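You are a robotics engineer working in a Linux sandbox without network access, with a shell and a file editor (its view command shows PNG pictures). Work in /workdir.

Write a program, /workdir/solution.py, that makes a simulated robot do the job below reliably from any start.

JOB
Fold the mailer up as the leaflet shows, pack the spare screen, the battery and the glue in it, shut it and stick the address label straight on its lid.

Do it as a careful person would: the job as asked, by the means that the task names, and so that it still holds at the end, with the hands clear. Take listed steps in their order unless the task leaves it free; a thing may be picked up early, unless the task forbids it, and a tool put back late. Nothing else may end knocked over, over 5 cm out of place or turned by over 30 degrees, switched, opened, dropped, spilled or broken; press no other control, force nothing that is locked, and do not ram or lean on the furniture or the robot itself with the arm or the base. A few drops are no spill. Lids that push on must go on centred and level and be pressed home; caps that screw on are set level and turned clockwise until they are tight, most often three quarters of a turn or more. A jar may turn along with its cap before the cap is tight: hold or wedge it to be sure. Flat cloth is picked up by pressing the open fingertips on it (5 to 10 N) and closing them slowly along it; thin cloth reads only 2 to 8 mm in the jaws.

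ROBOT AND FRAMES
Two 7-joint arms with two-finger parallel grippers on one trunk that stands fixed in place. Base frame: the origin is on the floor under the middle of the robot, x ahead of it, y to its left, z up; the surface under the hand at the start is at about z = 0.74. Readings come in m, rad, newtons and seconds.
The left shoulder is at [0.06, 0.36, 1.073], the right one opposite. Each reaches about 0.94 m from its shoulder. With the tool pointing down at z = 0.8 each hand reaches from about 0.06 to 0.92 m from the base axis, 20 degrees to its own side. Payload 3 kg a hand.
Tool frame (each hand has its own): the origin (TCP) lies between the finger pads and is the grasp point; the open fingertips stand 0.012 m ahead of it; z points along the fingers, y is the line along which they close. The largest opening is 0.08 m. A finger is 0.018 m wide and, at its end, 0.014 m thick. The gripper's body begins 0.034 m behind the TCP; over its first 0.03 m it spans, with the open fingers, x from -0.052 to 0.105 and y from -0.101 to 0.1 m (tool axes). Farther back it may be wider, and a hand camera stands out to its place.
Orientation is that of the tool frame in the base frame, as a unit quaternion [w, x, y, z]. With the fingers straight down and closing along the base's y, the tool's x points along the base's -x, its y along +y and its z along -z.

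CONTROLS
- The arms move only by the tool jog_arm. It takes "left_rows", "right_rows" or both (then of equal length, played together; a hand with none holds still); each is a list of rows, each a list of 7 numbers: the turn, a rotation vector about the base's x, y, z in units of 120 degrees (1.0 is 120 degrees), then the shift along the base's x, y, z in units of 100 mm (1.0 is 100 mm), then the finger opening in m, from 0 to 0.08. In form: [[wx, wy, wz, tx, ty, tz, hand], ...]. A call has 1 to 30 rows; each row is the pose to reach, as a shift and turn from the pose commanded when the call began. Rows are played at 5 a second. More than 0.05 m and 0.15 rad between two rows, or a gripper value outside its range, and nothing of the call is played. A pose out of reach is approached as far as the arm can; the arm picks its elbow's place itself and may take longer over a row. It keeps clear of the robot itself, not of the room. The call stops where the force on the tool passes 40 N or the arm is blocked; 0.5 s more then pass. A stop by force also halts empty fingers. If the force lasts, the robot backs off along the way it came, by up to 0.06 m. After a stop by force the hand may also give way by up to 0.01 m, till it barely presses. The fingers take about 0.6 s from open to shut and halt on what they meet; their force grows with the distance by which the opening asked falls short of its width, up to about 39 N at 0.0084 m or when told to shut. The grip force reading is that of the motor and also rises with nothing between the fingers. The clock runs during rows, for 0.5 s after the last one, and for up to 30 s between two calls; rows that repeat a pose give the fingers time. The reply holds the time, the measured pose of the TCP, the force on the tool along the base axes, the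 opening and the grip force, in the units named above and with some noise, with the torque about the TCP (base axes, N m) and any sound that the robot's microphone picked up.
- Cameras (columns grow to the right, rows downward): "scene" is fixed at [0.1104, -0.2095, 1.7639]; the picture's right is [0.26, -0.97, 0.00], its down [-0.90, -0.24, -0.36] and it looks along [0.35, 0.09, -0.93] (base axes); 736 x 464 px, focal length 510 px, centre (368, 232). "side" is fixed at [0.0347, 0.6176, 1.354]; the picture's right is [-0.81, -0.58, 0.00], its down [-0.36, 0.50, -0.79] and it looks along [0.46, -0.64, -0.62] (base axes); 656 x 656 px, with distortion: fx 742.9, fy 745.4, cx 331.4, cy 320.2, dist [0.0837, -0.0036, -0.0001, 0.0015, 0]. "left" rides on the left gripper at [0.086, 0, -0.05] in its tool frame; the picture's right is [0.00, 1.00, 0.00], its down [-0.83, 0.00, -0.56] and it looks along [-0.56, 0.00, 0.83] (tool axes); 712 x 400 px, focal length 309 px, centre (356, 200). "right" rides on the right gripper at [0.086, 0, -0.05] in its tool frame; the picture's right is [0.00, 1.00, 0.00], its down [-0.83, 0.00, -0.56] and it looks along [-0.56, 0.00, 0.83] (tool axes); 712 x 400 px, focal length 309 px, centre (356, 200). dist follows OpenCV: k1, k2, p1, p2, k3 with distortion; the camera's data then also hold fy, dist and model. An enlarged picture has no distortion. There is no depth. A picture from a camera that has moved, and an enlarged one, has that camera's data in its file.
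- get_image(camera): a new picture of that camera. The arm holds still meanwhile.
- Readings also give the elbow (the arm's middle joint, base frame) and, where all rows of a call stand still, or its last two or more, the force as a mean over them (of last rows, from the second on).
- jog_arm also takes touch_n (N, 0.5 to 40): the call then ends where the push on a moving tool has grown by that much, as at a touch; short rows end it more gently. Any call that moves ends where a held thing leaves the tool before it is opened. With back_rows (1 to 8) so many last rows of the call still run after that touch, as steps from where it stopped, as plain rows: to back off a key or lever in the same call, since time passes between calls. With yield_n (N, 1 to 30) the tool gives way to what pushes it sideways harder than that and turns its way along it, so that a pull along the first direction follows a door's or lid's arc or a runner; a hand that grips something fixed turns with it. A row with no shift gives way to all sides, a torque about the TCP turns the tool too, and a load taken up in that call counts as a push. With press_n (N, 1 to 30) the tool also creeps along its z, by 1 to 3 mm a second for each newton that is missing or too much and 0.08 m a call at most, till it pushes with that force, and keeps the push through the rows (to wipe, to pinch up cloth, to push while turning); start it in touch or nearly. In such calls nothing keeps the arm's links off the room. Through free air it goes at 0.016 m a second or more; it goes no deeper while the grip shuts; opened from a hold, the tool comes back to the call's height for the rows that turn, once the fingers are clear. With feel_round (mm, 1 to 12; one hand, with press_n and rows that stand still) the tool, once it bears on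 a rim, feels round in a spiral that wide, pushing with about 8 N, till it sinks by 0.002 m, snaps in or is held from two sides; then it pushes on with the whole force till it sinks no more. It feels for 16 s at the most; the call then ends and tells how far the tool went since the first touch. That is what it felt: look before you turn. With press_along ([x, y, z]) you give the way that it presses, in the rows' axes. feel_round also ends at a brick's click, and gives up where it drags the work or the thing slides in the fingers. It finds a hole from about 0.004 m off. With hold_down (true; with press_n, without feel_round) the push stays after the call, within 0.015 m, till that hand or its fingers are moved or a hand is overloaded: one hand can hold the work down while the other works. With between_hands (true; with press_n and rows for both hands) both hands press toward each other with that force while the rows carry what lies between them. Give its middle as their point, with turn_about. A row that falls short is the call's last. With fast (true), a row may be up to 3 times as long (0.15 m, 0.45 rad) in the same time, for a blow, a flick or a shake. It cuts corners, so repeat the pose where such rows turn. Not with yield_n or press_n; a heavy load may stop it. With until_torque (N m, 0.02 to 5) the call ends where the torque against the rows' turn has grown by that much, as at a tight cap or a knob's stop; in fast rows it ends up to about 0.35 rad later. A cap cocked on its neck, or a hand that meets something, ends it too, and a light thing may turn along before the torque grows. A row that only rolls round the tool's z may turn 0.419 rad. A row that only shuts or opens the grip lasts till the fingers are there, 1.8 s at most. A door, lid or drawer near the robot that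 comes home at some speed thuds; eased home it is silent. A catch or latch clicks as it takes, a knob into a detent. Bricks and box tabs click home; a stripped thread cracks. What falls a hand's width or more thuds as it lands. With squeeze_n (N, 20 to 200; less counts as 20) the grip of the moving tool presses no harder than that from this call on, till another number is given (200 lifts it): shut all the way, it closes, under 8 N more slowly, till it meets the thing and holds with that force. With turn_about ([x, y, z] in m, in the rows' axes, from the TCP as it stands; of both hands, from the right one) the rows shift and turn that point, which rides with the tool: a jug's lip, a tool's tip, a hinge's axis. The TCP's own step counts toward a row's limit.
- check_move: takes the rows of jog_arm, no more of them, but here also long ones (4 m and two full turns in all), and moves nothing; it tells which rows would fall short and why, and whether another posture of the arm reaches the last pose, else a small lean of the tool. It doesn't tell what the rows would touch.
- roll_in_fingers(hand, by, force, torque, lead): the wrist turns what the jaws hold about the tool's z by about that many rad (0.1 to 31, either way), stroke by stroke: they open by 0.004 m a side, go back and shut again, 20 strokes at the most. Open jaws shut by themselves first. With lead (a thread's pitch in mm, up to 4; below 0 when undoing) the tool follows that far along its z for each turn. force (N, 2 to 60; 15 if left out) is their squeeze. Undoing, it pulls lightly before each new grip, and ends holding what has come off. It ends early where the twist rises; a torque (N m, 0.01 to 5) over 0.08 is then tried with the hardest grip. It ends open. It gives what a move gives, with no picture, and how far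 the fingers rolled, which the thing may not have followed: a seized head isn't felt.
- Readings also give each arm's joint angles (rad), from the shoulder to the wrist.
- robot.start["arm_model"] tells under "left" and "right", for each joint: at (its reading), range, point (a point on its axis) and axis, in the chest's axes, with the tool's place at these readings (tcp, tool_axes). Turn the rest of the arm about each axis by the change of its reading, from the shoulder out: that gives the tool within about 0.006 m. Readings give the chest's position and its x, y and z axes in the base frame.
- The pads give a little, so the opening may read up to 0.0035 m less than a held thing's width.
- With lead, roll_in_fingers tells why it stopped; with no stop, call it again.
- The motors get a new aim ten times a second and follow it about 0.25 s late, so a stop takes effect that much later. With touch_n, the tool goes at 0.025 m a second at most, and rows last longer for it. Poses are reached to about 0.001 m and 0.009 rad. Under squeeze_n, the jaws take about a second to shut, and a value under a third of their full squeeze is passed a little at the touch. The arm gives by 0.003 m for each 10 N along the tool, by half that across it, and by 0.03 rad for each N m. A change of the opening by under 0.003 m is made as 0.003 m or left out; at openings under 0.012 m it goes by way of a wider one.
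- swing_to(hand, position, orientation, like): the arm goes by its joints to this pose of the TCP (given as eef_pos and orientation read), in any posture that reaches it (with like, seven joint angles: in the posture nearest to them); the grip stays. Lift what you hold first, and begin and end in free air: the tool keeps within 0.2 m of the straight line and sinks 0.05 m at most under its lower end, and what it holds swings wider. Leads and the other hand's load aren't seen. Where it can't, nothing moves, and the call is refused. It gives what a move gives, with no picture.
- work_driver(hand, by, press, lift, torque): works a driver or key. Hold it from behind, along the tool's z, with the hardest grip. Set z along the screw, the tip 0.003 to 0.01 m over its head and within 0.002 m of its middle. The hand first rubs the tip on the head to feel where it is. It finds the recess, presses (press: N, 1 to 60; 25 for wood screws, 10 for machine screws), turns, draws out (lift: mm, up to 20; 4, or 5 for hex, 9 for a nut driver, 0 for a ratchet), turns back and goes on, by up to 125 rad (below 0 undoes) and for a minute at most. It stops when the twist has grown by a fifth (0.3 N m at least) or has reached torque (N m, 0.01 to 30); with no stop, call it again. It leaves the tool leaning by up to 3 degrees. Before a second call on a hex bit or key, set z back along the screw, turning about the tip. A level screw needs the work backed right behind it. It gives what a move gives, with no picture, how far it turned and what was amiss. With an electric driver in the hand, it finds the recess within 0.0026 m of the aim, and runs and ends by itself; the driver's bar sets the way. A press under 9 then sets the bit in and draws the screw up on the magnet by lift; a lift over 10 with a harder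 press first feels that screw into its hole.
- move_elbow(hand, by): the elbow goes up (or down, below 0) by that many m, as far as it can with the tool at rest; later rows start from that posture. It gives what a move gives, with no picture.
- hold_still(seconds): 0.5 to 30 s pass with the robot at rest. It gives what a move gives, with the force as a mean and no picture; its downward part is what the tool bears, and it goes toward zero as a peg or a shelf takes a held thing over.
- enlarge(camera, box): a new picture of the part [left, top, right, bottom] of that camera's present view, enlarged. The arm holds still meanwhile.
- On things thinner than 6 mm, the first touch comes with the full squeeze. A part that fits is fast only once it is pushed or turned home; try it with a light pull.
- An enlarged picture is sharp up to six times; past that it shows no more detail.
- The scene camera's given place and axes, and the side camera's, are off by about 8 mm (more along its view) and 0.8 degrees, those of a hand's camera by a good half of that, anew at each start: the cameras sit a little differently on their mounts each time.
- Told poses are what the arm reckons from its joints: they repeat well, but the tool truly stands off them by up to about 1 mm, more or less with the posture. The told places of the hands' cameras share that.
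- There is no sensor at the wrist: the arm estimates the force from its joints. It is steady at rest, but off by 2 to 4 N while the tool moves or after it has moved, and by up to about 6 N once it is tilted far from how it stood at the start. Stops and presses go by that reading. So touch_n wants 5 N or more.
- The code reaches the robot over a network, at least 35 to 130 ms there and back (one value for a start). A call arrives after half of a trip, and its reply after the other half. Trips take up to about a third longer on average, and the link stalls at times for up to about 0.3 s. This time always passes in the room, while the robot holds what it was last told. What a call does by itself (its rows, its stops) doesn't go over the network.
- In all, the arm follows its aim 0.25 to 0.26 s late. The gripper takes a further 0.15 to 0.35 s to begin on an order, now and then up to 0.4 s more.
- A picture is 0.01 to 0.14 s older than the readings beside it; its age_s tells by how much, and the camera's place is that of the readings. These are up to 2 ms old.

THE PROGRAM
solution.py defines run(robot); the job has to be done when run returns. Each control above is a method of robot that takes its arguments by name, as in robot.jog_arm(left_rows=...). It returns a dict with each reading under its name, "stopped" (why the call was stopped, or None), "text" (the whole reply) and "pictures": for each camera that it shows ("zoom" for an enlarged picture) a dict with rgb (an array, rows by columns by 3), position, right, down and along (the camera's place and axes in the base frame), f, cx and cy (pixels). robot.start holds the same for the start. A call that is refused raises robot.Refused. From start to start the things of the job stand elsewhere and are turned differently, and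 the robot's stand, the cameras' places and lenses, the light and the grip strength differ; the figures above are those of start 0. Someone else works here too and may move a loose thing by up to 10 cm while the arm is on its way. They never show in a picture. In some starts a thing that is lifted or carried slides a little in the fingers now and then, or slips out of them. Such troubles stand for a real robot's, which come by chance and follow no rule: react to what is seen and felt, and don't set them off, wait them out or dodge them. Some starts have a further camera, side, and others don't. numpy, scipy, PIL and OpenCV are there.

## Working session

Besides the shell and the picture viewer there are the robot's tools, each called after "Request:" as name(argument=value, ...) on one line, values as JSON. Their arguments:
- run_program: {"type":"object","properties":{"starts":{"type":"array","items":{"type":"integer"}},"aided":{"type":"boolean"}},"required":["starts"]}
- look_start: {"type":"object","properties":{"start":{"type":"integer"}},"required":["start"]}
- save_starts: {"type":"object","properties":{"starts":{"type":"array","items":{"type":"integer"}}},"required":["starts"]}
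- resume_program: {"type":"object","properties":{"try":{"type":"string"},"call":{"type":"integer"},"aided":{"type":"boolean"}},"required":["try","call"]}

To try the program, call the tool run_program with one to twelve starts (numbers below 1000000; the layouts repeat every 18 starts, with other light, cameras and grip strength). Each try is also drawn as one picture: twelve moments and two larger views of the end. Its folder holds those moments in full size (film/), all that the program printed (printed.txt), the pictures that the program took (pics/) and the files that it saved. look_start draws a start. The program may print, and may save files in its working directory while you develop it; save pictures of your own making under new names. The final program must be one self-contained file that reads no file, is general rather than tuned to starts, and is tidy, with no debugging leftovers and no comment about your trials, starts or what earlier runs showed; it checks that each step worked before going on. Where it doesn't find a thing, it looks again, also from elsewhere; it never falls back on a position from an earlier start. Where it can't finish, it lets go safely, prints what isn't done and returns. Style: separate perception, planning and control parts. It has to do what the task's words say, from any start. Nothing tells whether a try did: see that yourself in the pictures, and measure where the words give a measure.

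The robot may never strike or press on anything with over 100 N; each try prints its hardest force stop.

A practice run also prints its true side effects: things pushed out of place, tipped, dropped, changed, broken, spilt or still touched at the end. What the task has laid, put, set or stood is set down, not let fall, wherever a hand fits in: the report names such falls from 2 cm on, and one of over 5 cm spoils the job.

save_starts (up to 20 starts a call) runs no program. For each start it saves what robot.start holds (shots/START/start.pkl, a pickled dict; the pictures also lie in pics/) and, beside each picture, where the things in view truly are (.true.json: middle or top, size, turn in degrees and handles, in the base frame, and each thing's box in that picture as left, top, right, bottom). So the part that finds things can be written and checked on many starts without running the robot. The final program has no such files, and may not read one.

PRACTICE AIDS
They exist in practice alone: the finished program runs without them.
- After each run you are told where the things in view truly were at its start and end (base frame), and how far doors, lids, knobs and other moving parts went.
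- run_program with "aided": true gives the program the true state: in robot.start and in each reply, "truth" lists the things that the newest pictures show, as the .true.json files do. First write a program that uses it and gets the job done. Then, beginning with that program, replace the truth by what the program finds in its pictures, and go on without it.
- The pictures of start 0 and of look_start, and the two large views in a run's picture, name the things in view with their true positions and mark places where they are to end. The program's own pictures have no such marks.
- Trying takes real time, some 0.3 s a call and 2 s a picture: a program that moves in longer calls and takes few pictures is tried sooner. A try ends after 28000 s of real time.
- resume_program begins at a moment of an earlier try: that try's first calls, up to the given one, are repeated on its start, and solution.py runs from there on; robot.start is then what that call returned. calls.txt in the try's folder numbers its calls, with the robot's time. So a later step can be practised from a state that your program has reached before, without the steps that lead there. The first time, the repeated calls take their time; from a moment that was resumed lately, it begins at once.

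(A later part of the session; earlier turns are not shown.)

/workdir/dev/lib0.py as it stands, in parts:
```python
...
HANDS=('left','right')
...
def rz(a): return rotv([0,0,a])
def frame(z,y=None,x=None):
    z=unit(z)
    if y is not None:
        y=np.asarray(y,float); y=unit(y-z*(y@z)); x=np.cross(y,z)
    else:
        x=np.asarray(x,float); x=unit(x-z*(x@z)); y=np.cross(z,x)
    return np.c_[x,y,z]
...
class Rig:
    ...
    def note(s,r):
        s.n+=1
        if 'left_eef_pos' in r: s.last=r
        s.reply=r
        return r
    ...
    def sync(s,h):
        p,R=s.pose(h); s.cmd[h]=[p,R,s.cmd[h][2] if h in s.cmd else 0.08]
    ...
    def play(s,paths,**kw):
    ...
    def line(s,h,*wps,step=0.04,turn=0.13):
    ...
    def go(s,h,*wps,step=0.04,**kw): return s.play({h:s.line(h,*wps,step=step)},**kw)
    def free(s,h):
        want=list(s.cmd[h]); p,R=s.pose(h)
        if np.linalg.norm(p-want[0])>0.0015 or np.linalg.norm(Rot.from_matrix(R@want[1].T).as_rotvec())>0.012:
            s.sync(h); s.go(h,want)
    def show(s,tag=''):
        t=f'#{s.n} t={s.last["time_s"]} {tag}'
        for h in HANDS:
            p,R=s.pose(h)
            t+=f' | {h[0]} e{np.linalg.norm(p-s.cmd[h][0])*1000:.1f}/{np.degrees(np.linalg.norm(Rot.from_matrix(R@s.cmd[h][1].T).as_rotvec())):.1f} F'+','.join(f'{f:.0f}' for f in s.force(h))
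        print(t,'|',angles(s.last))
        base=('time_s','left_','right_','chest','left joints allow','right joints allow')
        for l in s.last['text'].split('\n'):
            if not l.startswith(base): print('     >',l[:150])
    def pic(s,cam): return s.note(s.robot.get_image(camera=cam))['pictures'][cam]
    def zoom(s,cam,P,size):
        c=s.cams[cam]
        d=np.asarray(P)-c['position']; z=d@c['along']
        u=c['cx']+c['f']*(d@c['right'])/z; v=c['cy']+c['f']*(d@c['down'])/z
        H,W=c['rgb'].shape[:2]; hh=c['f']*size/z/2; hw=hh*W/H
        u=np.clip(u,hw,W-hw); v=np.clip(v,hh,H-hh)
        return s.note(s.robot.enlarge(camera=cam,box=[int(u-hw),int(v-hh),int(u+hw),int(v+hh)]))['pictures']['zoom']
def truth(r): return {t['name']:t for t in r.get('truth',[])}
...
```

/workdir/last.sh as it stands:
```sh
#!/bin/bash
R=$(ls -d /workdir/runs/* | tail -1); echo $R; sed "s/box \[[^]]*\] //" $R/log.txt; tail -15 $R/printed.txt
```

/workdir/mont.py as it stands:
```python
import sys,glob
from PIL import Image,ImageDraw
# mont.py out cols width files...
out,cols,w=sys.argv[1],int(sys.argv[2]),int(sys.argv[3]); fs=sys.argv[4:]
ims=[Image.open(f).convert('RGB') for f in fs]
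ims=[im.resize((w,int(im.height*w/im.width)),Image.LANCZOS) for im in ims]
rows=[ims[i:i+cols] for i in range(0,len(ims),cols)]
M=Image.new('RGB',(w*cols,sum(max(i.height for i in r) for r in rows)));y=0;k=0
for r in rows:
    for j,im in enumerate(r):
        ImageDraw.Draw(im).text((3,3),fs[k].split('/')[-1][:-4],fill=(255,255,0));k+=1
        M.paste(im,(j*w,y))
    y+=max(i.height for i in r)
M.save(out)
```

```bash
cd /workdir; cat > dev/e15.py <<'E'
def run(robot):
    g=Rig(robot); g.cams=pickle.load(open('/workdir/shots/8/start.pkl','rb'))['pictures']
    def locate():
        nonlocal c,M,ex,ey,ez
        m=truth(g.last)['mailer']; c=np.array(m['centre']); c[2]=0.74; M=rz(np.radians(m['yaw'])); ex,ey,ez=M.T
    c=M=ex=ey=ez=None; locate()
    W=lambda x,y,z: c+M@np.array([x,y,z])/1000
    F=lambda: truth(g.last)['mailer front wall']['now']
    X=25; h='right'
    def ori(psi):   # lean toward +y by psi
        t=np.radians(psi); z=-np.sin(t)*ey-np.cos(t)*ez; u=np.cos(t)*ey-np.sin(t)*ez
        return frame(z,x=-ex),z,u
    def pad(y,zz,psi,side=-1,op=0.08):  # lower pad edge of the finger on side
        R,z,u=ori(psi); return (W(X,y,zz)-0.012*z-side*op/2*u,R,op)
    def grip(th,op,r=52,dz=0):
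        R,z,u=ori(th-90); return (W(X,-49,1.5+dz)-r/1000*z,R,op)
    g.go('left',([0.45,0.5,1.05],))
    g.go(h,(g.cmd[h][0]+[0,0,0.06],),pad(-135,100,-20),pad(-130,40,-40)); g.go(h,pad(-128,10,-42),pad(-100,10,-42),step=0.008); g.show('under')
    g.play({h:[(a,b,0.08-0.008*(i+1)) for i,(a,b,_) in enumerate(g.line(h,grip(50,0,56),step=0.004)[:10])]+[grip(50,0,56)]*4}); g.show('gripped')
    if F()<35: return
    t0=50
    for goal,wait in ((70,0),(70,10),(90,0),(90,10),(110,0),(130,0),(130,0),(130,10)):
        if t0!=50:
            locate(); t0=max(F(),52)
            g.go(h,grip(t0,0.08,110)); g.go(h,grip(t0,0.08,56),step=0.015)
            g.play({h:[grip(t0,0,56)]*5})
        g.play({h:g.line(h,*[grip(a,0,56) for a in np.linspace(t0,goal,10)[1:]])}); g.show(f'goal {goal} wait {wait}')
        if wait: g.note(robot.hold_still(seconds=wait))
        t0=max(goal-15,52)
        g.play({h:g.line(h,*[grip(a,0,56) for a in np.linspace(goal,t0,4)[1:]])+[grip(t0,0.08,56)]*4+[grip(t0,0.08,r) for r in (70,90,110)]}); g.show('open')
    g.note(robot.hold_still(seconds=20)); g.show('20 s')
E
sed -i "s/if not l.startswith(base)/if not l.startswith(base+('stops so far',))/" dev/lib0.py; cat dev/lib0.py dev/e15.py > solution.py
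```

```text
(no output)
```

Request:
resume_program(try="025_start8", call=20, aided=true)

```text
start 8: the program ran to its end; ended at 32 s after 4 calls; force stops 0; side effects: none; picture: runs/026_start8/film.png
truly, at the start (base frame, m): mailer middle [0.467, -0.15, 0.741], turned -29.0 degrees; spare screen middle [0.279, 0.196, 0.748], turned 94.0 degrees; mailer inside top [0.469, -0.147, 0.743], turned -29.0 degrees; battery middle [0.417, 0.206, 0.748], turned 31.0 degrees; glue middle [0.527, 0.197, 0.749], turned -110.0 degrees; address label middle [0.402, -0.449, 0.815], turned -104.0 degrees; mailer right front ear middle [0.522, -0.271, 0.741], turned to -0.0 degrees (shut 90.0, open 0.0); mailer front wall middle [0.428, -0.222, 0.741], turned to 0.0 degrees (shut 90.0, open 0.0); mailer right outer wall middle [0.573, -0.208, 0.741], turned to -0.0 degrees (shut 90.0, open 0.0); mailer tuck flap middle [0.58, 0.058, 0.741], turned to -0.0 degrees (shut 90.0, open 0.0); sealed ampelvo carton middle [0.817, 0.335, 0.791], turned -92.0 degrees; mailer right wall top middle [0.604, -0.225, 0.741], turned to -0.0 degrees (shut 90.0, open 0.0); mailer right inner wall middle [0.635, -0.242, 0.741], turned to -0.0 degrees (shut 90.0, open 0.0); mailer right back ear middle [0.598, -0.131, 0.741], turned to 0.0 degrees (shut 90.0, open 0.0); mailer back wall middle [0.506, -0.079, 0.741], turned to -0.0 degrees (shut 90.0, open 0.0); label feeder middle [0.442, -0.459, 0.777], turned -104.0 degrees
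truly, at the end (base frame, m): mailer middle [0.479, -0.119, 0.742], turned -27.0 degrees; spare screen middle [0.279, 0.196, 0.748], turned 94.0 degrees; mailer inside top [0.48, -0.116, 0.743], turned -27.0 degrees; battery middle [0.417, 0.206, 0.748], turned 31.0 degrees; glue middle [0.527, 0.197, 0.749], turned -110.0 degrees; address label middle [0.402, -0.449, 0.815], turned -104.0 degrees; mailer front wall middle [0.443, -0.19, 0.753], turned to 20.7 degrees (shut 90.0, open 0.0); mailer right front ear middle [0.538, -0.237, 0.753], turned to -0.0 degrees (shut 90.0, open 0.0); mailer left front ear middle [0.348, -0.141, 0.753], turned to -0.0 degrees (shut 90.0, open 0.0); mailer right outer wall middle [0.587, -0.174, 0.742], turned to 0.1 degrees (shut 90.0, open 0.0); mailer right wall top middle [0.619, -0.19, 0.742], turned to -0.1 degrees (shut 90.0, open 0.0); mailer left outer wall middle [0.371, -0.065, 0.742], turned to 0.1 degrees (shut 90.0, open 0.0); mailer back wall middle [0.515, -0.046, 0.741], turned to 0.1 degrees (shut 90.0, open 0.0); mailer right inner wall middle [0.65, -0.206, 0.742], turned to -0.1 degrees (shut 90.0, open 0.0); mailer right back ear middle [0.61, -0.096, 0.742], turned to 0.0 degrees (shut 90.0, open 0.0); mailer left wall top middle [0.338, -0.049, 0.742], turned to -0.1 degrees (shut 90.0, open 0.0)
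truly, parts that move: mailer right front ear turns from 90 (shut) to 0 (open) degrees: -0 at the start, -0 to -0 on the way, -0 at the end; mailer front wall turns from 90 (shut) to 0 (open) degrees: 0 at the start, 0 to 46 on the way, 20.7 at the end; mailer right outer wall turns from 90 (shut) to 0 (open) degrees: -0 at the start, -0 to 0.2 on the way, 0.1 at the end; mailer tuck flap turns from 90 (shut) to 0 (open) degrees: -0 at the start, -0 to -0 on the way, -0 at the end; mailer right wall top turns from 90 (shut) to 0 (open) degrees: -0 at the start, -0.2 to -0 on the way, -0.1 at the end; mailer right inner wall turns from 90 (shut) to 0 (open) degrees: -0 at the start, -0.1 to -0 on the way, -0.1 at the end; mailer right back ear turns from 90 (shut) to 0 (open) degrees: 0 at the start, 0 to 0 on the way, 0 at the end; mailer back wall turns from 90 (shut) to 0 (open) degrees: -0 at the start, -0 to 0.6 on the way, 0.1 at the end
```

```bash
cd /workdir; ./last.sh
```

```text
/workdir/runs/026_start8
#3 t=28.7 under | l e4.2/0.5 F2,-0,1 | r e4.4/0.5 F-2,-1,2 | -27.0 tilt 0 F=21
#4 t=31.5 gripped | l e4.1/0.5 F2,-0,1 | r e4.3/0.6 F1,1,0 | -27.0 tilt 0 F=21
```

```bash
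cd /workdir; python - <<'E'
s=open('dev/e15.py').read()
i=s.index("    g.go('left',([0.45,0.5,1.05],))")
s=s[:i]+'''    for k in HANDS: g.go(k,(g.cmd[k][0]+[0,0,0.06],)); g.sync(k)
    t=np.radians(35); RL=frame(-np.sin(t)*ey-np.cos(t)*ez,x=-ey); hh=12*np.cos(t)+9*np.sin(t)+3
    g.play({'left':g.line('left',(W(X,260,120),RL,0),(W(X,260,hh+8),)),'right':g.line('right',pad(-135,60,-3),pad(-122,8,-3))})
    g.go('left',(W(X,260,hh-5),),step=0.004); g.show('hold')
    def arc(th,r):
        t=np.radians(th)
        if th<85: y=-49-64*np.cos(t)-1.5*np.sin(t)+3; z=1.5+64*np.sin(t)-1.5*np.cos(t)-10
        else: y=-49-r*np.cos(t)-1.5*np.sin(t)+3; z=1.5+r*np.sin(t)-1.5*np.cos(t)
        return pad(y,z,np.degrees(np.arcsin((z-4)/94)))
    for goal,wait in ((46,0),(46,15),(70,0),(90,0),(90,15),(110,0),(130,0),(130,0),(130,15),(150,0)):
        t0=F(); out=[arc(a,54) for a in np.arange(t0-4,goal,7)]+[arc(goal,54)]
        g.go(h,*out,step=0.02); g.show(f'goal {goal} wait {wait}')
        if wait: g.note(robot.hold_still(seconds=wait))
        back=[arc(a,54) for a in np.arange(goal-7,max(goal*0.45-10,15),-7)]
        g.go(h,*back); g.show('   released')
    g.note(robot.hold_still(seconds=20)); g.show('20 s')
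'''
open('dev/e16.py','w').write(s)
E
cat dev/lib0.py dev/e16.py > solution.py; tail -2 runs/026_start8/calls.txt
```

```text
23 28.7 s jog_arm
24 31.5 s jog_arm
```

Request:
resume_program(try="026_start8", call=24, aided=true)

```text
start 8: the program ran to its end; ended at 154 s after 28 calls; force stops 0; side effects: order mailer flap is still touched; picture: runs/027_start8/film.png
truly, at the start (base frame, m): mailer middle [0.467, -0.15, 0.741], turned -29.0 degrees; spare screen middle [0.279, 0.196, 0.748], turned 94.0 degrees; mailer inside top [0.469, -0.147, 0.743], turned -29.0 degrees; battery middle [0.417, 0.206, 0.748], turned 31.0 degrees; glue middle [0.527, 0.197, 0.749], turned -110.0 degrees; address label middle [0.402, -0.449, 0.815], turned -104.0 degrees; mailer right front ear middle [0.522, -0.271, 0.741], turned to -0.0 degrees (shut 90.0, open 0.0); mailer front wall middle [0.428, -0.222, 0.741], turned to 0.0 degrees (shut 90.0, open 0.0); mailer right outer wall middle [0.573, -0.208, 0.741], turned to -0.0 degrees (shut 90.0, open 0.0); mailer tuck flap middle [0.58, 0.058, 0.741], turned to -0.0 degrees (shut 90.0, open 0.0); sealed ampelvo carton middle [0.817, 0.335, 0.791], turned -92.0 degrees; mailer right wall top middle [0.604, -0.225, 0.741], turned to -0.0 degrees (shut 90.0, open 0.0); mailer right inner wall middle [0.635, -0.242, 0.741], turned to -0.0 degrees (shut 90.0, open 0.0); mailer right back ear middle [0.598, -0.131, 0.741], turned to 0.0 degrees (shut 90.0, open 0.0); mailer back wall middle [0.506, -0.079, 0.741], turned to -0.0 degrees (shut 90.0, open 0.0); label feeder middle [0.442, -0.459, 0.777], turned -104.0 degrees
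truly, at the end (base frame, m): mailer middle [0.481, -0.116, 0.742], turned -27.0 degrees; spare screen middle [0.279, 0.196, 0.748], turned 94.0 degrees; mailer inside top [0.483, -0.113, 0.743], turned -27.0 degrees; battery middle [0.417, 0.206, 0.748], turned 31.0 degrees; glue middle [0.527, 0.197, 0.749], turned -110.0 degrees; address label middle [0.402, -0.449, 0.815], turned -104.0 degrees; mailer front wall middle [0.457, -0.165, 0.773], turned to 80.0 degrees (shut 90.0, open 0.0); mailer tuck flap middle [0.589, 0.096, 0.741], turned to -0.1 degrees (shut 90.0, open 0.0); mailer right front ear middle [0.551, -0.213, 0.772], turned to -1.0 degrees (shut 90.0, open 0.0); mailer lid middle [0.554, 0.028, 0.742], turned to -0.0 degrees (shut 90.0, open 0.0); mailer right outer wall middle [0.589, -0.171, 0.741], turned to 0.0 degrees (shut 90.0, open 0.0); mailer right lid wing middle [0.644, -0.018, 0.742], turned to 0.1 degrees (shut 90.0, open 0.0); mailer left front ear middle [0.362, -0.117, 0.772], turned to -1.0 degrees (shut 90.0, open 0.0); mailer back wall middle [0.518, -0.044, 0.742], turned to -0.0 degrees (shut 90.0, open 0.0); mailer right wall top middle [0.621, -0.187, 0.742], turned to 0.1 degrees (shut 90.0, open 0.0); mailer right back ear middle [0.612, -0.093, 0.742], turned to 0.0 degrees (shut 90.0, open 0.0)
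truly, parts that move: mailer right front ear turns from 90 (shut) to 0 (open) degrees: -0 at the start, -6.4 to -0 on the way, -1 at the end; mailer front wall turns from 90 (shut) to 0 (open) degrees: 0 at the start, 0 to 141.5 on the way, 80 at the end; mailer right outer wall turns from 90 (shut) to 0 (open) degrees: -0 at the start, -0 to 0.2 on the way, 0 at the end; mailer tuck flap turns from 90 (shut) to 0 (open) degrees: -0 at the start, -0.2 to 0.5 on the way, -0.1 at the end; mailer right wall top turns from 90 (shut) to 0 (open) degrees: -0 at the start, -0.2 to 0.1 on the way, 0.1 at the end; mailer right inner wall turns from 90 (shut) to 0 (open) degrees: -0 at the start, -0.1 to -0 on the way, -0.1 at the end; mailer right back ear turns from 90 (shut) to 0 (open) degrees: 0 at the start, 0 to 0.1 on the way, 0 at the end; mailer back wall turns from 90 (shut) to 0 (open) degrees: -0 at the start, -0 to 2.9 on the way, -0 at the end
```

```bash
cd /workdir; ./last.sh
```

```text
/workdir/runs/027_start8
#4 t=38.5 hold | l e5.4/0.5 F-3,-3,11 | r e1.2/0.1 F-1,0,0 | -27.0 tilt 0 F=21
#5 t=40.3 goal 46 wait 0 | l e6.3/0.5 F2,-2,10 | r e2.0/0.5 F-4,-4,-0 | -27.0 tilt 0 F=52
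#6 t=41.7    released | l e6.4/0.5 F2,-1,10 | r e0.6/0.3 F-2,-1,2 | -27.0 tilt 0 F=24
#7 t=43.2 goal 46 wait 15 | l e6.5/0.5 F2,-2,10 | r e1.6/0.4 F-4,-6,2 | -27.0 tilt 0 F=52
#9 t=60.2    released | l e6.7/0.5 F2,0,10 | r e0.8/0.4 F-2,-1,1 | -27.0 tilt 0 F=23
#10 t=62.6 goal 70 wait 0 | l e6.7/0.5 F3,-2,10 | r e1.2/0.2 F-3,-3,0 | -27.0 tilt 0 F=77
#11 t=64.3    released | l e6.6/0.5 F2,-0,10 | r e0.6/0.3 F-1,1,-0 | -27.0 tilt 0 F=34
#12 t=66.9 goal 90 wait 0 | l e6.5/0.5 F3,-2,10 | r e1.1/0.2 F-4,-3,3 | -27.0 tilt 2 B=2 F=96
#13 t=69.1    released | l e6.5/0.6 F3,-2,10 | r e0.5/0.3 F-2,-1,4 | -27.0 tilt 0 F=41
#14 t=71.4 goal 90 wait 15 | l e6.4/0.5 F2,-2,10 | r e0.9/0.3 F-3,-1,1 | -27.0 tilt 2 B=2 F=96
#16 t=89.2    released | l e6.4/0.6 F2,-2,10 | r e0.1/0.3 F-1,2,0 | -27.0 tilt 0 F=56
#17 t=91.9 goal 110 wait 0 | l e6.5/0.5 F3,-3,10 | r e0.5/0.5 F-3,-3,1 | -27.0 tilt 3 B=3 F=112
#18 t=94.5    released | l e6.4/0.6 F2,-1,11 | r e0.9/0.3 F-1,3,2 | -27.0 tilt 0 F=59
#19 t=97.7 goal 130 wait 0 | l e6.4/0.5 F2,-3,10 | r e1.1/0.4 F-5,-3,2 | -27.0 tilt 3 B=3 F=130
#20 t=100.5    released | l e6.4/0.6 F3,-2,9 | r e0.5/0.1 F-1,1,0 | -27.0 tilt 0 F=66
#21 t=103.2 goal 130 wait 0 | l e6.4/0.6 F2,-3,10 | r e0.8/0.3 F-3,-1,1 | -27.0 tilt 2 B=2 F=130
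#22 t=106.0    released | l e6.4/0.6 F2,-2,10 | r e0.5/0.4 F0,1,0 | -27.0 tilt 0 F=69
#23 t=108.8 goal 130 wait 15 | l e6.5/0.6 F3,-2,10 | r e0.8/0.3 F-3,-2,2 | -27.0 tilt 2 B=2 F=131
#25 t=127.1    released | l e6.4/0.6 F3,-3,10 | r e1.1/0.1 F1,2,-1 | -27.0 tilt 0 F=77
#26 t=130.1 goal 150 wait 0 | l e7.2/0.5 F4,0,7 | r e6.1/1.0 F-10,-10,14 | -27.0 tilt 0 F=142 Lfe=-6 Rfe=-6
#27 t=133.3    released | l e6.9/0.5 F3,-0,7 | r e0.7/0.3 F-1,2,-1 | -27.0 tilt 0 F=80 Lfe=-1 Rfe=-1
#28 t=153.8 20 s | l e6.6/0.5 F3,-1,8 | r e0.5/0.3 F-1,2,-1 | -27.0 tilt 0 F=80 Lfe=-1 Rfe=-1
```

```bash
cd /workdir; python - <<'E'
s=open('dev/e16.py').read()
i=s.index("    for k in HANDS: g.go(k"); j=s.index("    def arc("); k=s.index("    for goal,wait in")
s=s[:i]+s[j:k]+'''    for goal,wait in ((138,30),(138,60)):
        t0=F(); out=[arc(a,54) for a in np.arange(t0-4,goal,7)]+[arc(goal,54)]
        g.go(h,*out,step=0.02); g.show(f'goal {goal} wait {wait}')
        for _ in range(wait//30): g.note(robot.hold_still(seconds=30))
        back=[arc(a,54) for a in np.arange(goal-7,62,-7)]
        g.go(h,*back); g.show('   released')
    g.go(h,pad(-90,90,20),pad(-90,140,0))
    # ear: closed fingers, vertical, corner of the tip
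    E=lambda: truth(g.last)['mailer right front ear']['now']
    def ear(phi,r=36):
        t=np.radians(F0); up=-np.cos(t)*ey+np.sin(t)*ez; n=np.sin(t)*ey+np.cos(t)*ez
        a=np.radians(phi); d=np.cos(a)*ex+np.sin(a)*n; m=-np.sin(a)*ex+np.cos(a)*n
        s=1 if sgn>0 else -1
        return (W(85,-49,1.5)+up*0.047+d*r/1000-s*m*0.0155,frame(-up,x=-ex),0)
    locate(); F0=F(); sgn=1
    p,R,_=ear(-15); g.go(h,(p+[0,0,0.08],R,0),(p,R,0))
    for goal,wait in ((45,0),(90,0),(90,15),(130,0),(130,15)):
        t0=E(); g.go(h,*[ear(a) for a in np.arange(t0-5,goal,12)],ear(goal)); g.show(f'ear {goal} {wait}')
        if wait: g.note(robot.hold_still(seconds=wait))
        g.go(h,*[ear(a) for a in np.arange(goal-12,goal*0.3-15,-12)]); g.show('  released')
    g.go(h,(g.cmd[h][0]+[0,0,0.08],))
    # flatten the wall again
    def inner(th,r=50):
        t=np.radians(th); return (W(0,-49-r*np.cos(t)+12*np.sin(t),1.5+r*np.sin(t)+14*np.cos(t)),frame(-ez,x=-ey),0)
    locate(); p,R,_=inner(100); g.go(h,(p+[0,0,0.1],R,0),(p,R,0))
    for goal in (50,25,2):
        g.go(h,*[inner(a) for a in np.arange(95,goal,-10)],inner(goal)); g.show(f'flatten {goal}')
        g.go(h,*[inner(a) for a in np.arange(goal+10,101,10)]); g.show('  released')
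'''
open('dev/e17.py','w').write(s)
E
cat dev/lib0.py dev/e17.py > solution.py; tail -4 runs/027_start8/calls.txt
```

```text
49 127.1 s jog_arm
50 130.1 s jog_arm
51 133.3 s jog_arm
52 153.8 s hold_still
```

Request:
resume_program(try="027_start8", call=51, aided=true)

```text
start 8: the program ran to its end; ended at 307 s after 29 calls; force stops 0; side effects: order mailer flap is still touched; picture: runs/028_start8/film.png
truly, at the start (base frame, m): mailer middle [0.467, -0.15, 0.741], turned -29.0 degrees; spare screen middle [0.279, 0.196, 0.748], turned 94.0 degrees; mailer inside top [0.469, -0.147, 0.743], turned -29.0 degrees; battery middle [0.417, 0.206, 0.748], turned 31.0 degrees; glue middle [0.527, 0.197, 0.749], turned -110.0 degrees; address label middle [0.402, -0.449, 0.815], turned -104.0 degrees; mailer right front ear middle [0.522, -0.271, 0.741], turned to -0.0 degrees (shut 90.0, open 0.0); mailer front wall middle [0.428, -0.222, 0.741], turned to 0.0 degrees (shut 90.0, open 0.0); mailer right outer wall middle [0.573, -0.208, 0.741], turned to -0.0 degrees (shut 90.0, open 0.0); mailer tuck flap middle [0.58, 0.058, 0.741], turned to -0.0 degrees (shut 90.0, open 0.0); sealed ampelvo carton middle [0.817, 0.335, 0.791], turned -92.0 degrees; mailer right wall top middle [0.604, -0.225, 0.741], turned to -0.0 degrees (shut 90.0, open 0.0); mailer right inner wall middle [0.635, -0.242, 0.741], turned to -0.0 degrees (shut 90.0, open 0.0); mailer right back ear middle [0.598, -0.131, 0.741], turned to 0.0 degrees (shut 90.0, open 0.0); mailer back wall middle [0.506, -0.079, 0.741], turned to -0.0 degrees (shut 90.0, open 0.0); label feeder middle [0.442, -0.459, 0.777], turned -104.0 degrees
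truly, at the end (base frame, m): mailer middle [0.469, -0.099, 0.742], turned -30.0 degrees; spare screen middle [0.279, 0.196, 0.748], turned 94.0 degrees; mailer inside top [0.471, -0.096, 0.744], turned -30.0 degrees; battery middle [0.417, 0.206, 0.748], turned 31.0 degrees; glue middle [0.527, 0.197, 0.749], turned -110.0 degrees; address label middle [0.402, -0.449, 0.815], turned -104.0 degrees; mailer tuck flap middle [0.588, 0.106, 0.741], turned to 0.3 degrees (shut 90.0, open 0.0); mailer front wall middle [0.43, -0.166, 0.757], turned to 28.8 degrees (shut 90.0, open 0.0); mailer lid middle [0.55, 0.04, 0.742], turned to -0.0 degrees (shut 90.0, open 0.0); mailer right front ear middle [0.519, -0.208, 0.771], turned to 51.5 degrees (shut 90.0, open 0.0); mailer right lid wing middle [0.637, -0.011, 0.742], turned to 0.1 degrees (shut 90.0, open 0.0); mailer left front ear middle [0.339, -0.112, 0.756], turned to -0.2 degrees (shut 90.0, open 0.0); mailer back wall middle [0.51, -0.029, 0.742], turned to -1.0 degrees (shut 90.0, open 0.0); mailer left outer wall middle [0.364, -0.039, 0.742], turned to -0.0 degrees (shut 90.0, open 0.0); mailer right outer wall middle [0.574, -0.16, 0.742], turned to 0.0 degrees (shut 90.0, open 0.0); mailer left lid wing middle [0.463, 0.09, 0.742], turned to 0.0 degrees (shut 90.0, open 0.0)
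truly, parts that move: mailer right front ear turns from 90 (shut) to 0 (open) degrees: -0 at the start, -6.7 to 91.3 on the way, 51.5 at the end; mailer front wall turns from 90 (shut) to 0 (open) degrees: 0 at the start, 0 to 141.5 on the way, 28.8 at the end; mailer right outer wall turns from 90 (shut) to 0 (open) degrees: -0 at the start, -10.8 to 0.2 on the way, 0 at the end; mailer tuck flap turns from 90 (shut) to 0 (open) degrees: -0 at the start, -0.2 to 3.4 on the way, 0.3 at the end; mailer right wall top turns from 90 (shut) to 0 (open) degrees: -0 at the start, -0.1 to 7.6 on the way, 0.4 at the end; mailer right inner wall turns from 90 (shut) to 0 (open) degrees: -0 at the start, -0.1 to 3 on the way, 0.5 at the end; mailer right back ear turns from 90 (shut) to 0 (open) degrees: 0 at the start, 0 to 0.1 on the way, 0 at the end; mailer back wall turns from 90 (shut) to 0 (open) degrees: -0 at the start, -1.3 to 2.9 on the way, -1 at the end
```

```bash
cd /workdir; ./last.sh
```

```text
/workdir/runs/028_start8
#1 t=136.0 goal 138 wait 30 | l e0.1/0.2 F4,-2,8 | r e2.7/0.4 F-4,-6,5 | -27.0 tilt 2 B=2 F=138 Rfe=-3
#3 t=169.2    released | l e0.4/0.1 F3,-1,8 | r e1.1/0.1 F1,3,-1 | -27.0 tilt 0 F=82 Lfe=-1 Rfe=-1
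#4 t=171.7 goal 138 wait 60 | l e0.2/0.1 F4,-2,7 | r e3.1/0.5 F-4,-6,3 | -27.0 tilt 2 B=2 F=139 Rfe=-4
#7 t=235.5    released | l e0.3/0.0 F3,-2,8 | r e1.5/0.3 F-1,3,0 | -27.0 tilt 0 F=82 Lfe=-1 Rfe=-1
#10 t=240.3 ear 45 0 | l e0.4/0.1 F2,-1,8 | r e2.1/0.4 F-2,-5,1 | -27.0 tilt 3 F=108 LID=1 Rfe=17 Riw=1 Row=-4 Rtop=2 T=1
#11 t=241.5   released | l e0.4/0.1 F2,-1,8 | r e0.9/0.5 F0,3,1 | -27.0 tilt 0 F=86 Rfe=5 Riw=1
#12 t=243.9 ear 90 0 | l e1.0/0.2 F3,2,9 | r e6.5/0.3 F1,-13,3 | -29.0 tilt 5 F=124 LID=2 Rfe=19 Riw=3 Row=-11 Rtop=8 T=3
#13 t=245.7   released | l e0.1/0.1 F3,0,9 | r e0.7/0.2 F0,2,-0 | -27.0 tilt 0 F=82 Rfe=6 Riw=1
#14 t=248.0 ear 90 15 | l e0.6/0.2 F2,-1,9 | r e0.9/0.2 F1,-3,-2 | -27.0 tilt 3 F=92 LID=1 Rfe=68 Riw=1
#16 t=265.4   released | l e1.0/0.2 F2,-1,10 | r e0.9/0.2 F0,3,-1 | -27.0 tilt 0 F=82 Rfe=38 Riw=1
#17 t=268.0 ear 130 0 | l e1.8/0.2 F2,-2,10 | r e1.1/0.2 F1,-2,-0 | -30.0 tilt 1 B=1 F=84 Rfe=91 Riw=1
#18 t=270.1   released | l e1.7/0.2 F1,-2,10 | r e0.5/0.2 F-0,1,1 | -30.0 tilt 0 F=82 Rfe=45 Riw=1
#19 t=272.5 ear 130 15 | l e1.9/0.2 F2,-2,10 | r e0.9/0.2 F1,-0,0 | -30.0 tilt 0 F=75 Rfe=90 Riw=1
#21 t=290.2   released | l e1.8/0.2 F1,-2,10 | r e0.8/0.3 F-1,1,-0 | -30.0 tilt 0 F=75 Rfe=52
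#24 t=296.6 flatten 50 | l e1.9/0.2 F1,-2,10 | r e0.5/0.3 F1,4,1 | -30.0 tilt 0 F=45 Lfe=-1 Rfe=52
#25 t=298.1   released | l e1.9/0.2 F2,-2,9 | r e0.4/0.3 F-1,-1,-0 | -30.0 tilt 0 F=66 Lfe=-1 Rfe=52
#26 t=300.3 flatten 25 | l e2.0/0.2 F2,-3,10 | r e0.5/0.3 F-0,4,1 | -30.0 tilt 1 B=-1 F=23 Lfe=-1 Rfe=52
#27 t=302.3   released | l e2.0/0.2 F2,-2,9 | r e1.1/0.3 F-2,-2,-1 | -30.0 tilt 1 B=-1 F=49 Lfe=-1 Rfe=52
#28 t=305.0 flatten 2 | l e2.1/0.2 F1,-2,10 | r e0.4/0.3 F0,3,3 | -30.0 tilt 1 B=-1 F=2 Rfe=52
#29 t=307.4   released | l e2.1/0.2 F2,-3,10 | r e0.9/0.3 F-3,-0,0 | -30.0 tilt 1 B=-1 F=29 Rfe=52
```

```bash
cd /workdir; cat > dev/e18.py <<'E'
def run(robot):
    g=Rig(robot); g.cams=pickle.load(open('/workdir/shots/8/start.pkl','rb'))['pictures']
    def locate():
        nonlocal c,M,ex,ey,ez
        m=truth(g.last)['mailer']; c=np.array(m['centre']); c[2]=0.74; M=rz(np.radians(m['yaw'])); ex,ey,ez=M.T
    c=M=ex=ey=ez=None; locate()
    W=lambda x,y,z: c+M@np.array([x,y,z])/1000
    A=lambda n: truth(g.last)['mailer '+n]['now']
    h='right'; Y=22
    g.play({k:g.line(k,(g.cmd[k][0]+[0,0,0.12],)) for k in HANDS})
    for k in HANDS: g.free(k)
    locate()
    def pad(x,zz,psi,op=0.08):  # lean inward by psi; lower edge of the outer pad
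        t=np.radians(psi); z=np.sin(t)*ex-np.cos(t)*ez; u=np.cos(t)*ex+np.sin(t)*ez
        return (W(x,Y,zz)-0.012*z-op/2*u,frame(z,x=-ey),op)
    t=np.radians(20); RL=frame(np.sin(t)*ex-np.cos(t)*ez,x=-ex); hh=12*np.cos(t)+9*np.sin(t)+3
    g.play({'left':g.line('left',(W(-150,Y,150),RL,0),(W(-150,Y,hh+8),)),'right':g.line('right',pad(235,150,-3),pad(230,8,-3))}); g.show()
    g.play({'left':g.line('left',(W(-150,Y,hh-7),),step=0.004),'right':g.line('right',pad(226,0.6,-2.5),step=0.004)}); g.show('hold')
    for x in (223,221,219,217):
        g.go(h,pad(x,0.6,-2.5)); g.show(x)
    def arc(th,r,down=0,pre=0):
        t=np.radians(th); x=157+(r-pre)*np.cos(t)+1*np.sin(t); z=1.5+(r-pre)*np.sin(t)-1*np.cos(t)-down
        return pad(x,z,np.degrees(np.arcsin((z-3.3)/94)))
    g.play({h:[arc(a,65,0,5) for a in (4,10,17,24,31)]}); g.show('stage 1')
    g.go(h,arc(31,65,0,-2),arc(20,70,0,-4),pad(228,0.8,-2.5),pad(219,0.8,-2.5),step=0.006); g.show('regrab')
    g.go(h,*[arc(a,65,9,3) for a in range(14,85,7)],*[arc(a,54) for a in range(90,151,7)]); g.show('sweep')
    g.zoom('side',W(150,0,30),0.25)
    p,R,o=pad(118,26,0,0.08); g.go(h,pad(120,26,10),pad(118,13,3),step=0.005); g.show('flat')
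    g.zoom('side',W(150,0,30),0.25)
    g.note(robot.hold_still(seconds=12))
    g.go(h,pad(125,40,0),pad(150,65,0),pad(190,80,0)); g.show('released')
    g.zoom('side',W(150,0,30),0.25)
E
cat dev/lib0.py dev/e18.py > solution.py; tail -2 runs/028_start8/calls.txt
```

```text
79 305.0 s jog_arm
80 307.4 s jog_arm
```

Request:
resume_program(try="028_start8", call=80, aided=true)

```text
start 8: the program ran to its end; ended at 350 s after 18 calls; force stops 2, the hardest at 46 N; side effects: order mailer left roll is still touched; order mailer left inner is still touched; picture: runs/029_start8/film.png
truly, at the start (base frame, m): mailer middle [0.467, -0.15, 0.741], turned -29.0 degrees; spare screen middle [0.279, 0.196, 0.748], turned 94.0 degrees; mailer inside top [0.469, -0.147, 0.743], turned -29.0 degrees; battery middle [0.417, 0.206, 0.748], turned 31.0 degrees; glue middle [0.527, 0.197, 0.749], turned -110.0 degrees; address label middle [0.402, -0.449, 0.815], turned -104.0 degrees; mailer right front ear middle [0.522, -0.271, 0.741], turned to -0.0 degrees (shut 90.0, open 0.0); mailer front wall middle [0.428, -0.222, 0.741], turned to 0.0 degrees (shut 90.0, open 0.0); mailer right outer wall middle [0.573, -0.208, 0.741], turned to -0.0 degrees (shut 90.0, open 0.0); mailer tuck flap middle [0.58, 0.058, 0.741], turned to -0.0 degrees (shut 90.0, open 0.0); sealed ampelvo carton middle [0.817, 0.335, 0.791], turned -92.0 degrees; mailer right wall top middle [0.604, -0.225, 0.741], turned to -0.0 degrees (shut 90.0, open 0.0); mailer right inner wall middle [0.635, -0.242, 0.741], turned to -0.0 degrees (shut 90.0, open 0.0); mailer right back ear middle [0.598, -0.131, 0.741], turned to 0.0 degrees (shut 90.0, open 0.0); mailer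 back wall middle [0.506, -0.079, 0.741], turned to -0.0 degrees (shut 90.0, open 0.0); label feeder middle [0.442, -0.459, 0.777], turned -104.0 degrees
truly, at the end (base frame, m): mailer middle [0.476, -0.105, 0.742], turned -29.0 degrees; spare screen middle [0.279, 0.196, 0.748], turned 94.0 degrees; mailer inside top [0.478, -0.102, 0.743], turned -29.0 degrees; battery middle [0.417, 0.206, 0.748], turned 31.0 degrees; glue middle [0.527, 0.197, 0.749], turned -110.0 degrees; address label middle [0.402, -0.449, 0.815], turned -104.0 degrees; mailer left wall top middle [0.338, -0.029, 0.741], turned to -0.2 degrees (shut 90.0, open 0.0); mailer left outer wall middle [0.37, -0.046, 0.742], turned to -0.0 degrees (shut 90.0, open 0.0); mailer left inner wall middle [0.308, -0.012, 0.741], turned to 0.2 degrees (shut 90.0, open 0.0); mailer right inner wall middle [0.619, -0.184, 0.774], turned to 80.7 degrees (shut 90.0, open 0.0); mailer left back ear middle [0.421, 0.016, 0.742], turned to 0.0 degrees (shut 90.0, open 0.0); mailer right wall top middle [0.613, -0.181, 0.743], turned to 1.3 degrees (shut 90.0, open 0.0); mailer right outer wall middle [0.582, -0.164, 0.742], turned to 0.9 degrees (shut 90.0, open 0.0); mailer right back ear middle [0.607, -0.087, 0.742], turned to 0.0 degrees (shut 90.0, open 0.0); mailer left front ear middle [0.346, -0.12, 0.757], turned to -0.2 degrees (shut 90.0, open 0.0); mailer right front ear middle [0.529, -0.212, 0.771], turned to 50.8 degrees (shut 90.0, open 0.0)
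truly, parts that move: mailer right front ear turns from 90 (shut) to 0 (open) degrees: -0 at the start, -6.7 to 91.3 on the way, 50.8 at the end; mailer front wall turns from 90 (shut) to 0 (open) degrees: 0 at the start, 0 to 139.7 on the way, 28.8 at the end; mailer right outer wall turns from 90 (shut) to 0 (open) degrees: -0 at the start, -10.8 to 0.9 on the way, 0.9 at the end; mailer tuck flap turns from 90 (shut) to 0 (open) degrees: -0 at the start, -0.1 to 3.4 on the way, 0.3 at the end; mailer right wall top turns from 90 (shut) to 0 (open) degrees: -0 at the start, -0.4 to 14.3 on the way, 1.3 at the end; mailer right inner wall turns from 90 (shut) to 0 (open) degrees: -0 at the start, -0.1 to 140.9 on the way, 80.7 at the end; mailer right back ear turns from 90 (shut) to 0 (open) degrees: 0 at the start, 0 to 0 on the way, 0 at the end; mailer back wall turns from 90 (shut) to 0 (open) degrees: -0 at the start, -1.3 to 2.3 on the way, 0.1 at the end
```

```bash
cd /workdir; ./last.sh; R=$(ls -d runs/* | tail -1); python mont.py /tmp/m.png 3 450 $R/pics/*zoom*.png
```

```text
/workdir/runs/029_start8
STOP 3 stopped in row 12 (right hand): the force on the tool passed its limit at 40 N (the readings are from after the stop); the commanded pose is now the measured one
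#3 t=312.3  | l e0.0/0.0 F-1,-3,-2 | r e0.0/0.0 F-2,2,-1 | -30.0 tilt 0 B=-1 Rfe=52
     > stopped in row 12 (right hand): the force on the tool passed its limit at 40 N (the readings are from after the stop); the commanded pose is now the m
#5 t=322.1 hold | l e9.1/0.6 F8,1,16 | r e1.2/0.2 F0,1,3 | -30.0 tilt 0 Rfe=52
#6 t=322.9 223 | l e9.1/0.6 F8,1,16 | r e2.4/0.3 F4,-1,3 | -30.0 tilt 0 Rfe=52
#7 t=323.7 221 | l e9.1/0.6 F7,1,16 | r e2.3/0.4 F3,-2,2 | -30.0 tilt 0 Rfe=52
#8 t=324.5 219 | l e8.8/0.6 F6,1,16 | r e3.3/0.4 F5,-3,2 | -30.0 tilt 0 Rfe=52
#9 t=325.2 217 | l e8.1/0.4 F4,1,16 | r e4.2/0.4 F7,-3,1 | -30.0 tilt 0 Rfe=52
#10 t=326.8 stage 1 | l e7.6/0.5 F3,-0,15 | r e4.1/0.4 F7,-4,1 | -30.0 tilt 0 Rfe=52 Riw=15 Rtop=14
#11 t=329.4 regrab | l e7.6/0.4 F2,0,16 | r e1.9/0.3 F2,0,3 | -30.0 tilt 0 Rfe=52
#12 t=334.8 sweep | l e8.0/0.5 F5,-3,15 | r e8.9/1.1 F-9,2,21 | -29.0 tilt 0 Rfe=52 Riw=141
STOP 14 stopped in row 4 (right hand): the force on the tool passed its limit at 46 N (the readings are from after the stop); the commanded pose is now the measured one
#14 t=336.1 flat | l e10.3/0.6 F3,-2,1 | r e0.0/0.0 F-2,2,2 | -29.0 tilt 0 Rfe=51 Riw=138 Rtop=2
     > stopped in row 4 (right hand): the force on the tool passed its limit at 46 N (the readings are from after the stop); the commanded pose is now the me
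#17 t=350.3 released | l e9.8/0.6 F1,-3,5 | r e1.4/0.5 F-1,1,-1 | -29.0 tilt 0 Rfe=51 Riw=81 Row=1 Rtop=1
```

View /tmp/m.png

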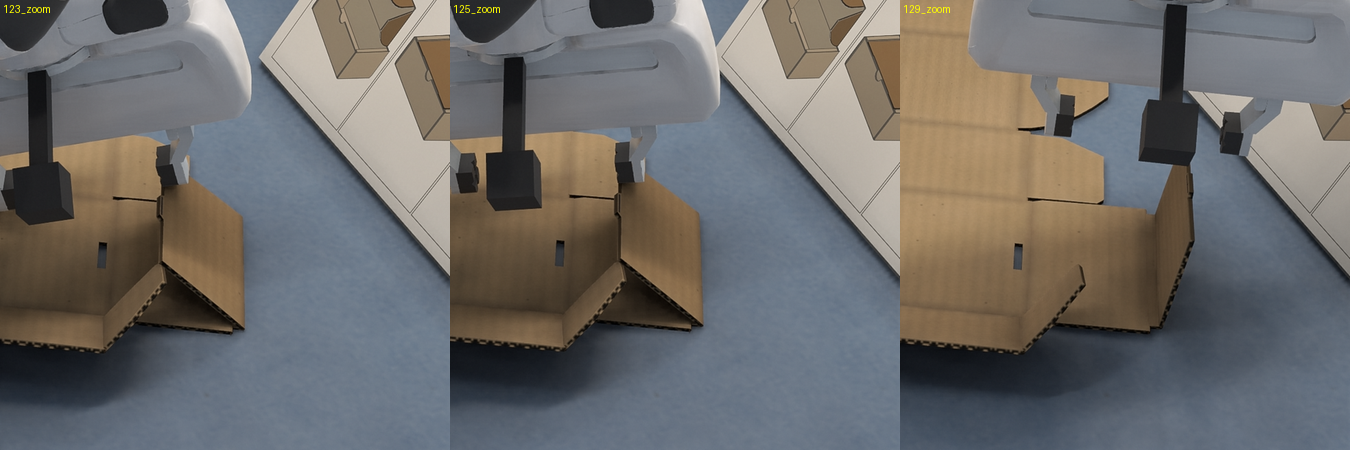

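```bash
cd /workdir; cat > survey.py <<'E'
import pickle,numpy as np,cv2,sys
from PIL import Image
def rect(c,x0=0.15,x1=1.15,y0=-0.75,y1=0.75,s=300,z=0.74):
    X,Y=np.meshgrid(np.arange(x1,x0,-1/s),np.arange(y1,y0,-1/s),indexing='ij')
    d=np.stack([X,Y,np.full_like(X,z)],-1)-c['position']; w=d@np.array(c['along'])
    u=c['cx']+c['f']*(d@np.array(c['right']))/w; v=c['cy']+c.get('fy',c['f'])*(d@np.array(c['down']))/w
    return cv2.remap(c['rgb'],u.astype('f4'),v.astype('f4'),cv2.INTER_LINEAR)
T=[]
for i in range(18):
    im=rect(pickle.load(open(f'shots/{i}/start.pkl','rb'))['pictures']['scene']).copy()
    for x in (0.3,0.5,0.8,1.0): r=int((1.15-x)*300); im[r,::3]=(255,255,0)
    for y in (-0.3,0,0.3): r=int((0.75-y)*300); im[::3,r]=(255,255,0)
    cv2.putText(im,str(i),(5,20),0,0.7,(255,255,255),2); T.append(im[:300,:450])
T+=[T[0]*0]*2
Image.fromarray(np.vstack([np.hstack(T[i:i+4]) for i in range(0,20,4)])).save('/tmp/m.png')
E
python survey.py
```

```text
(no output)
```

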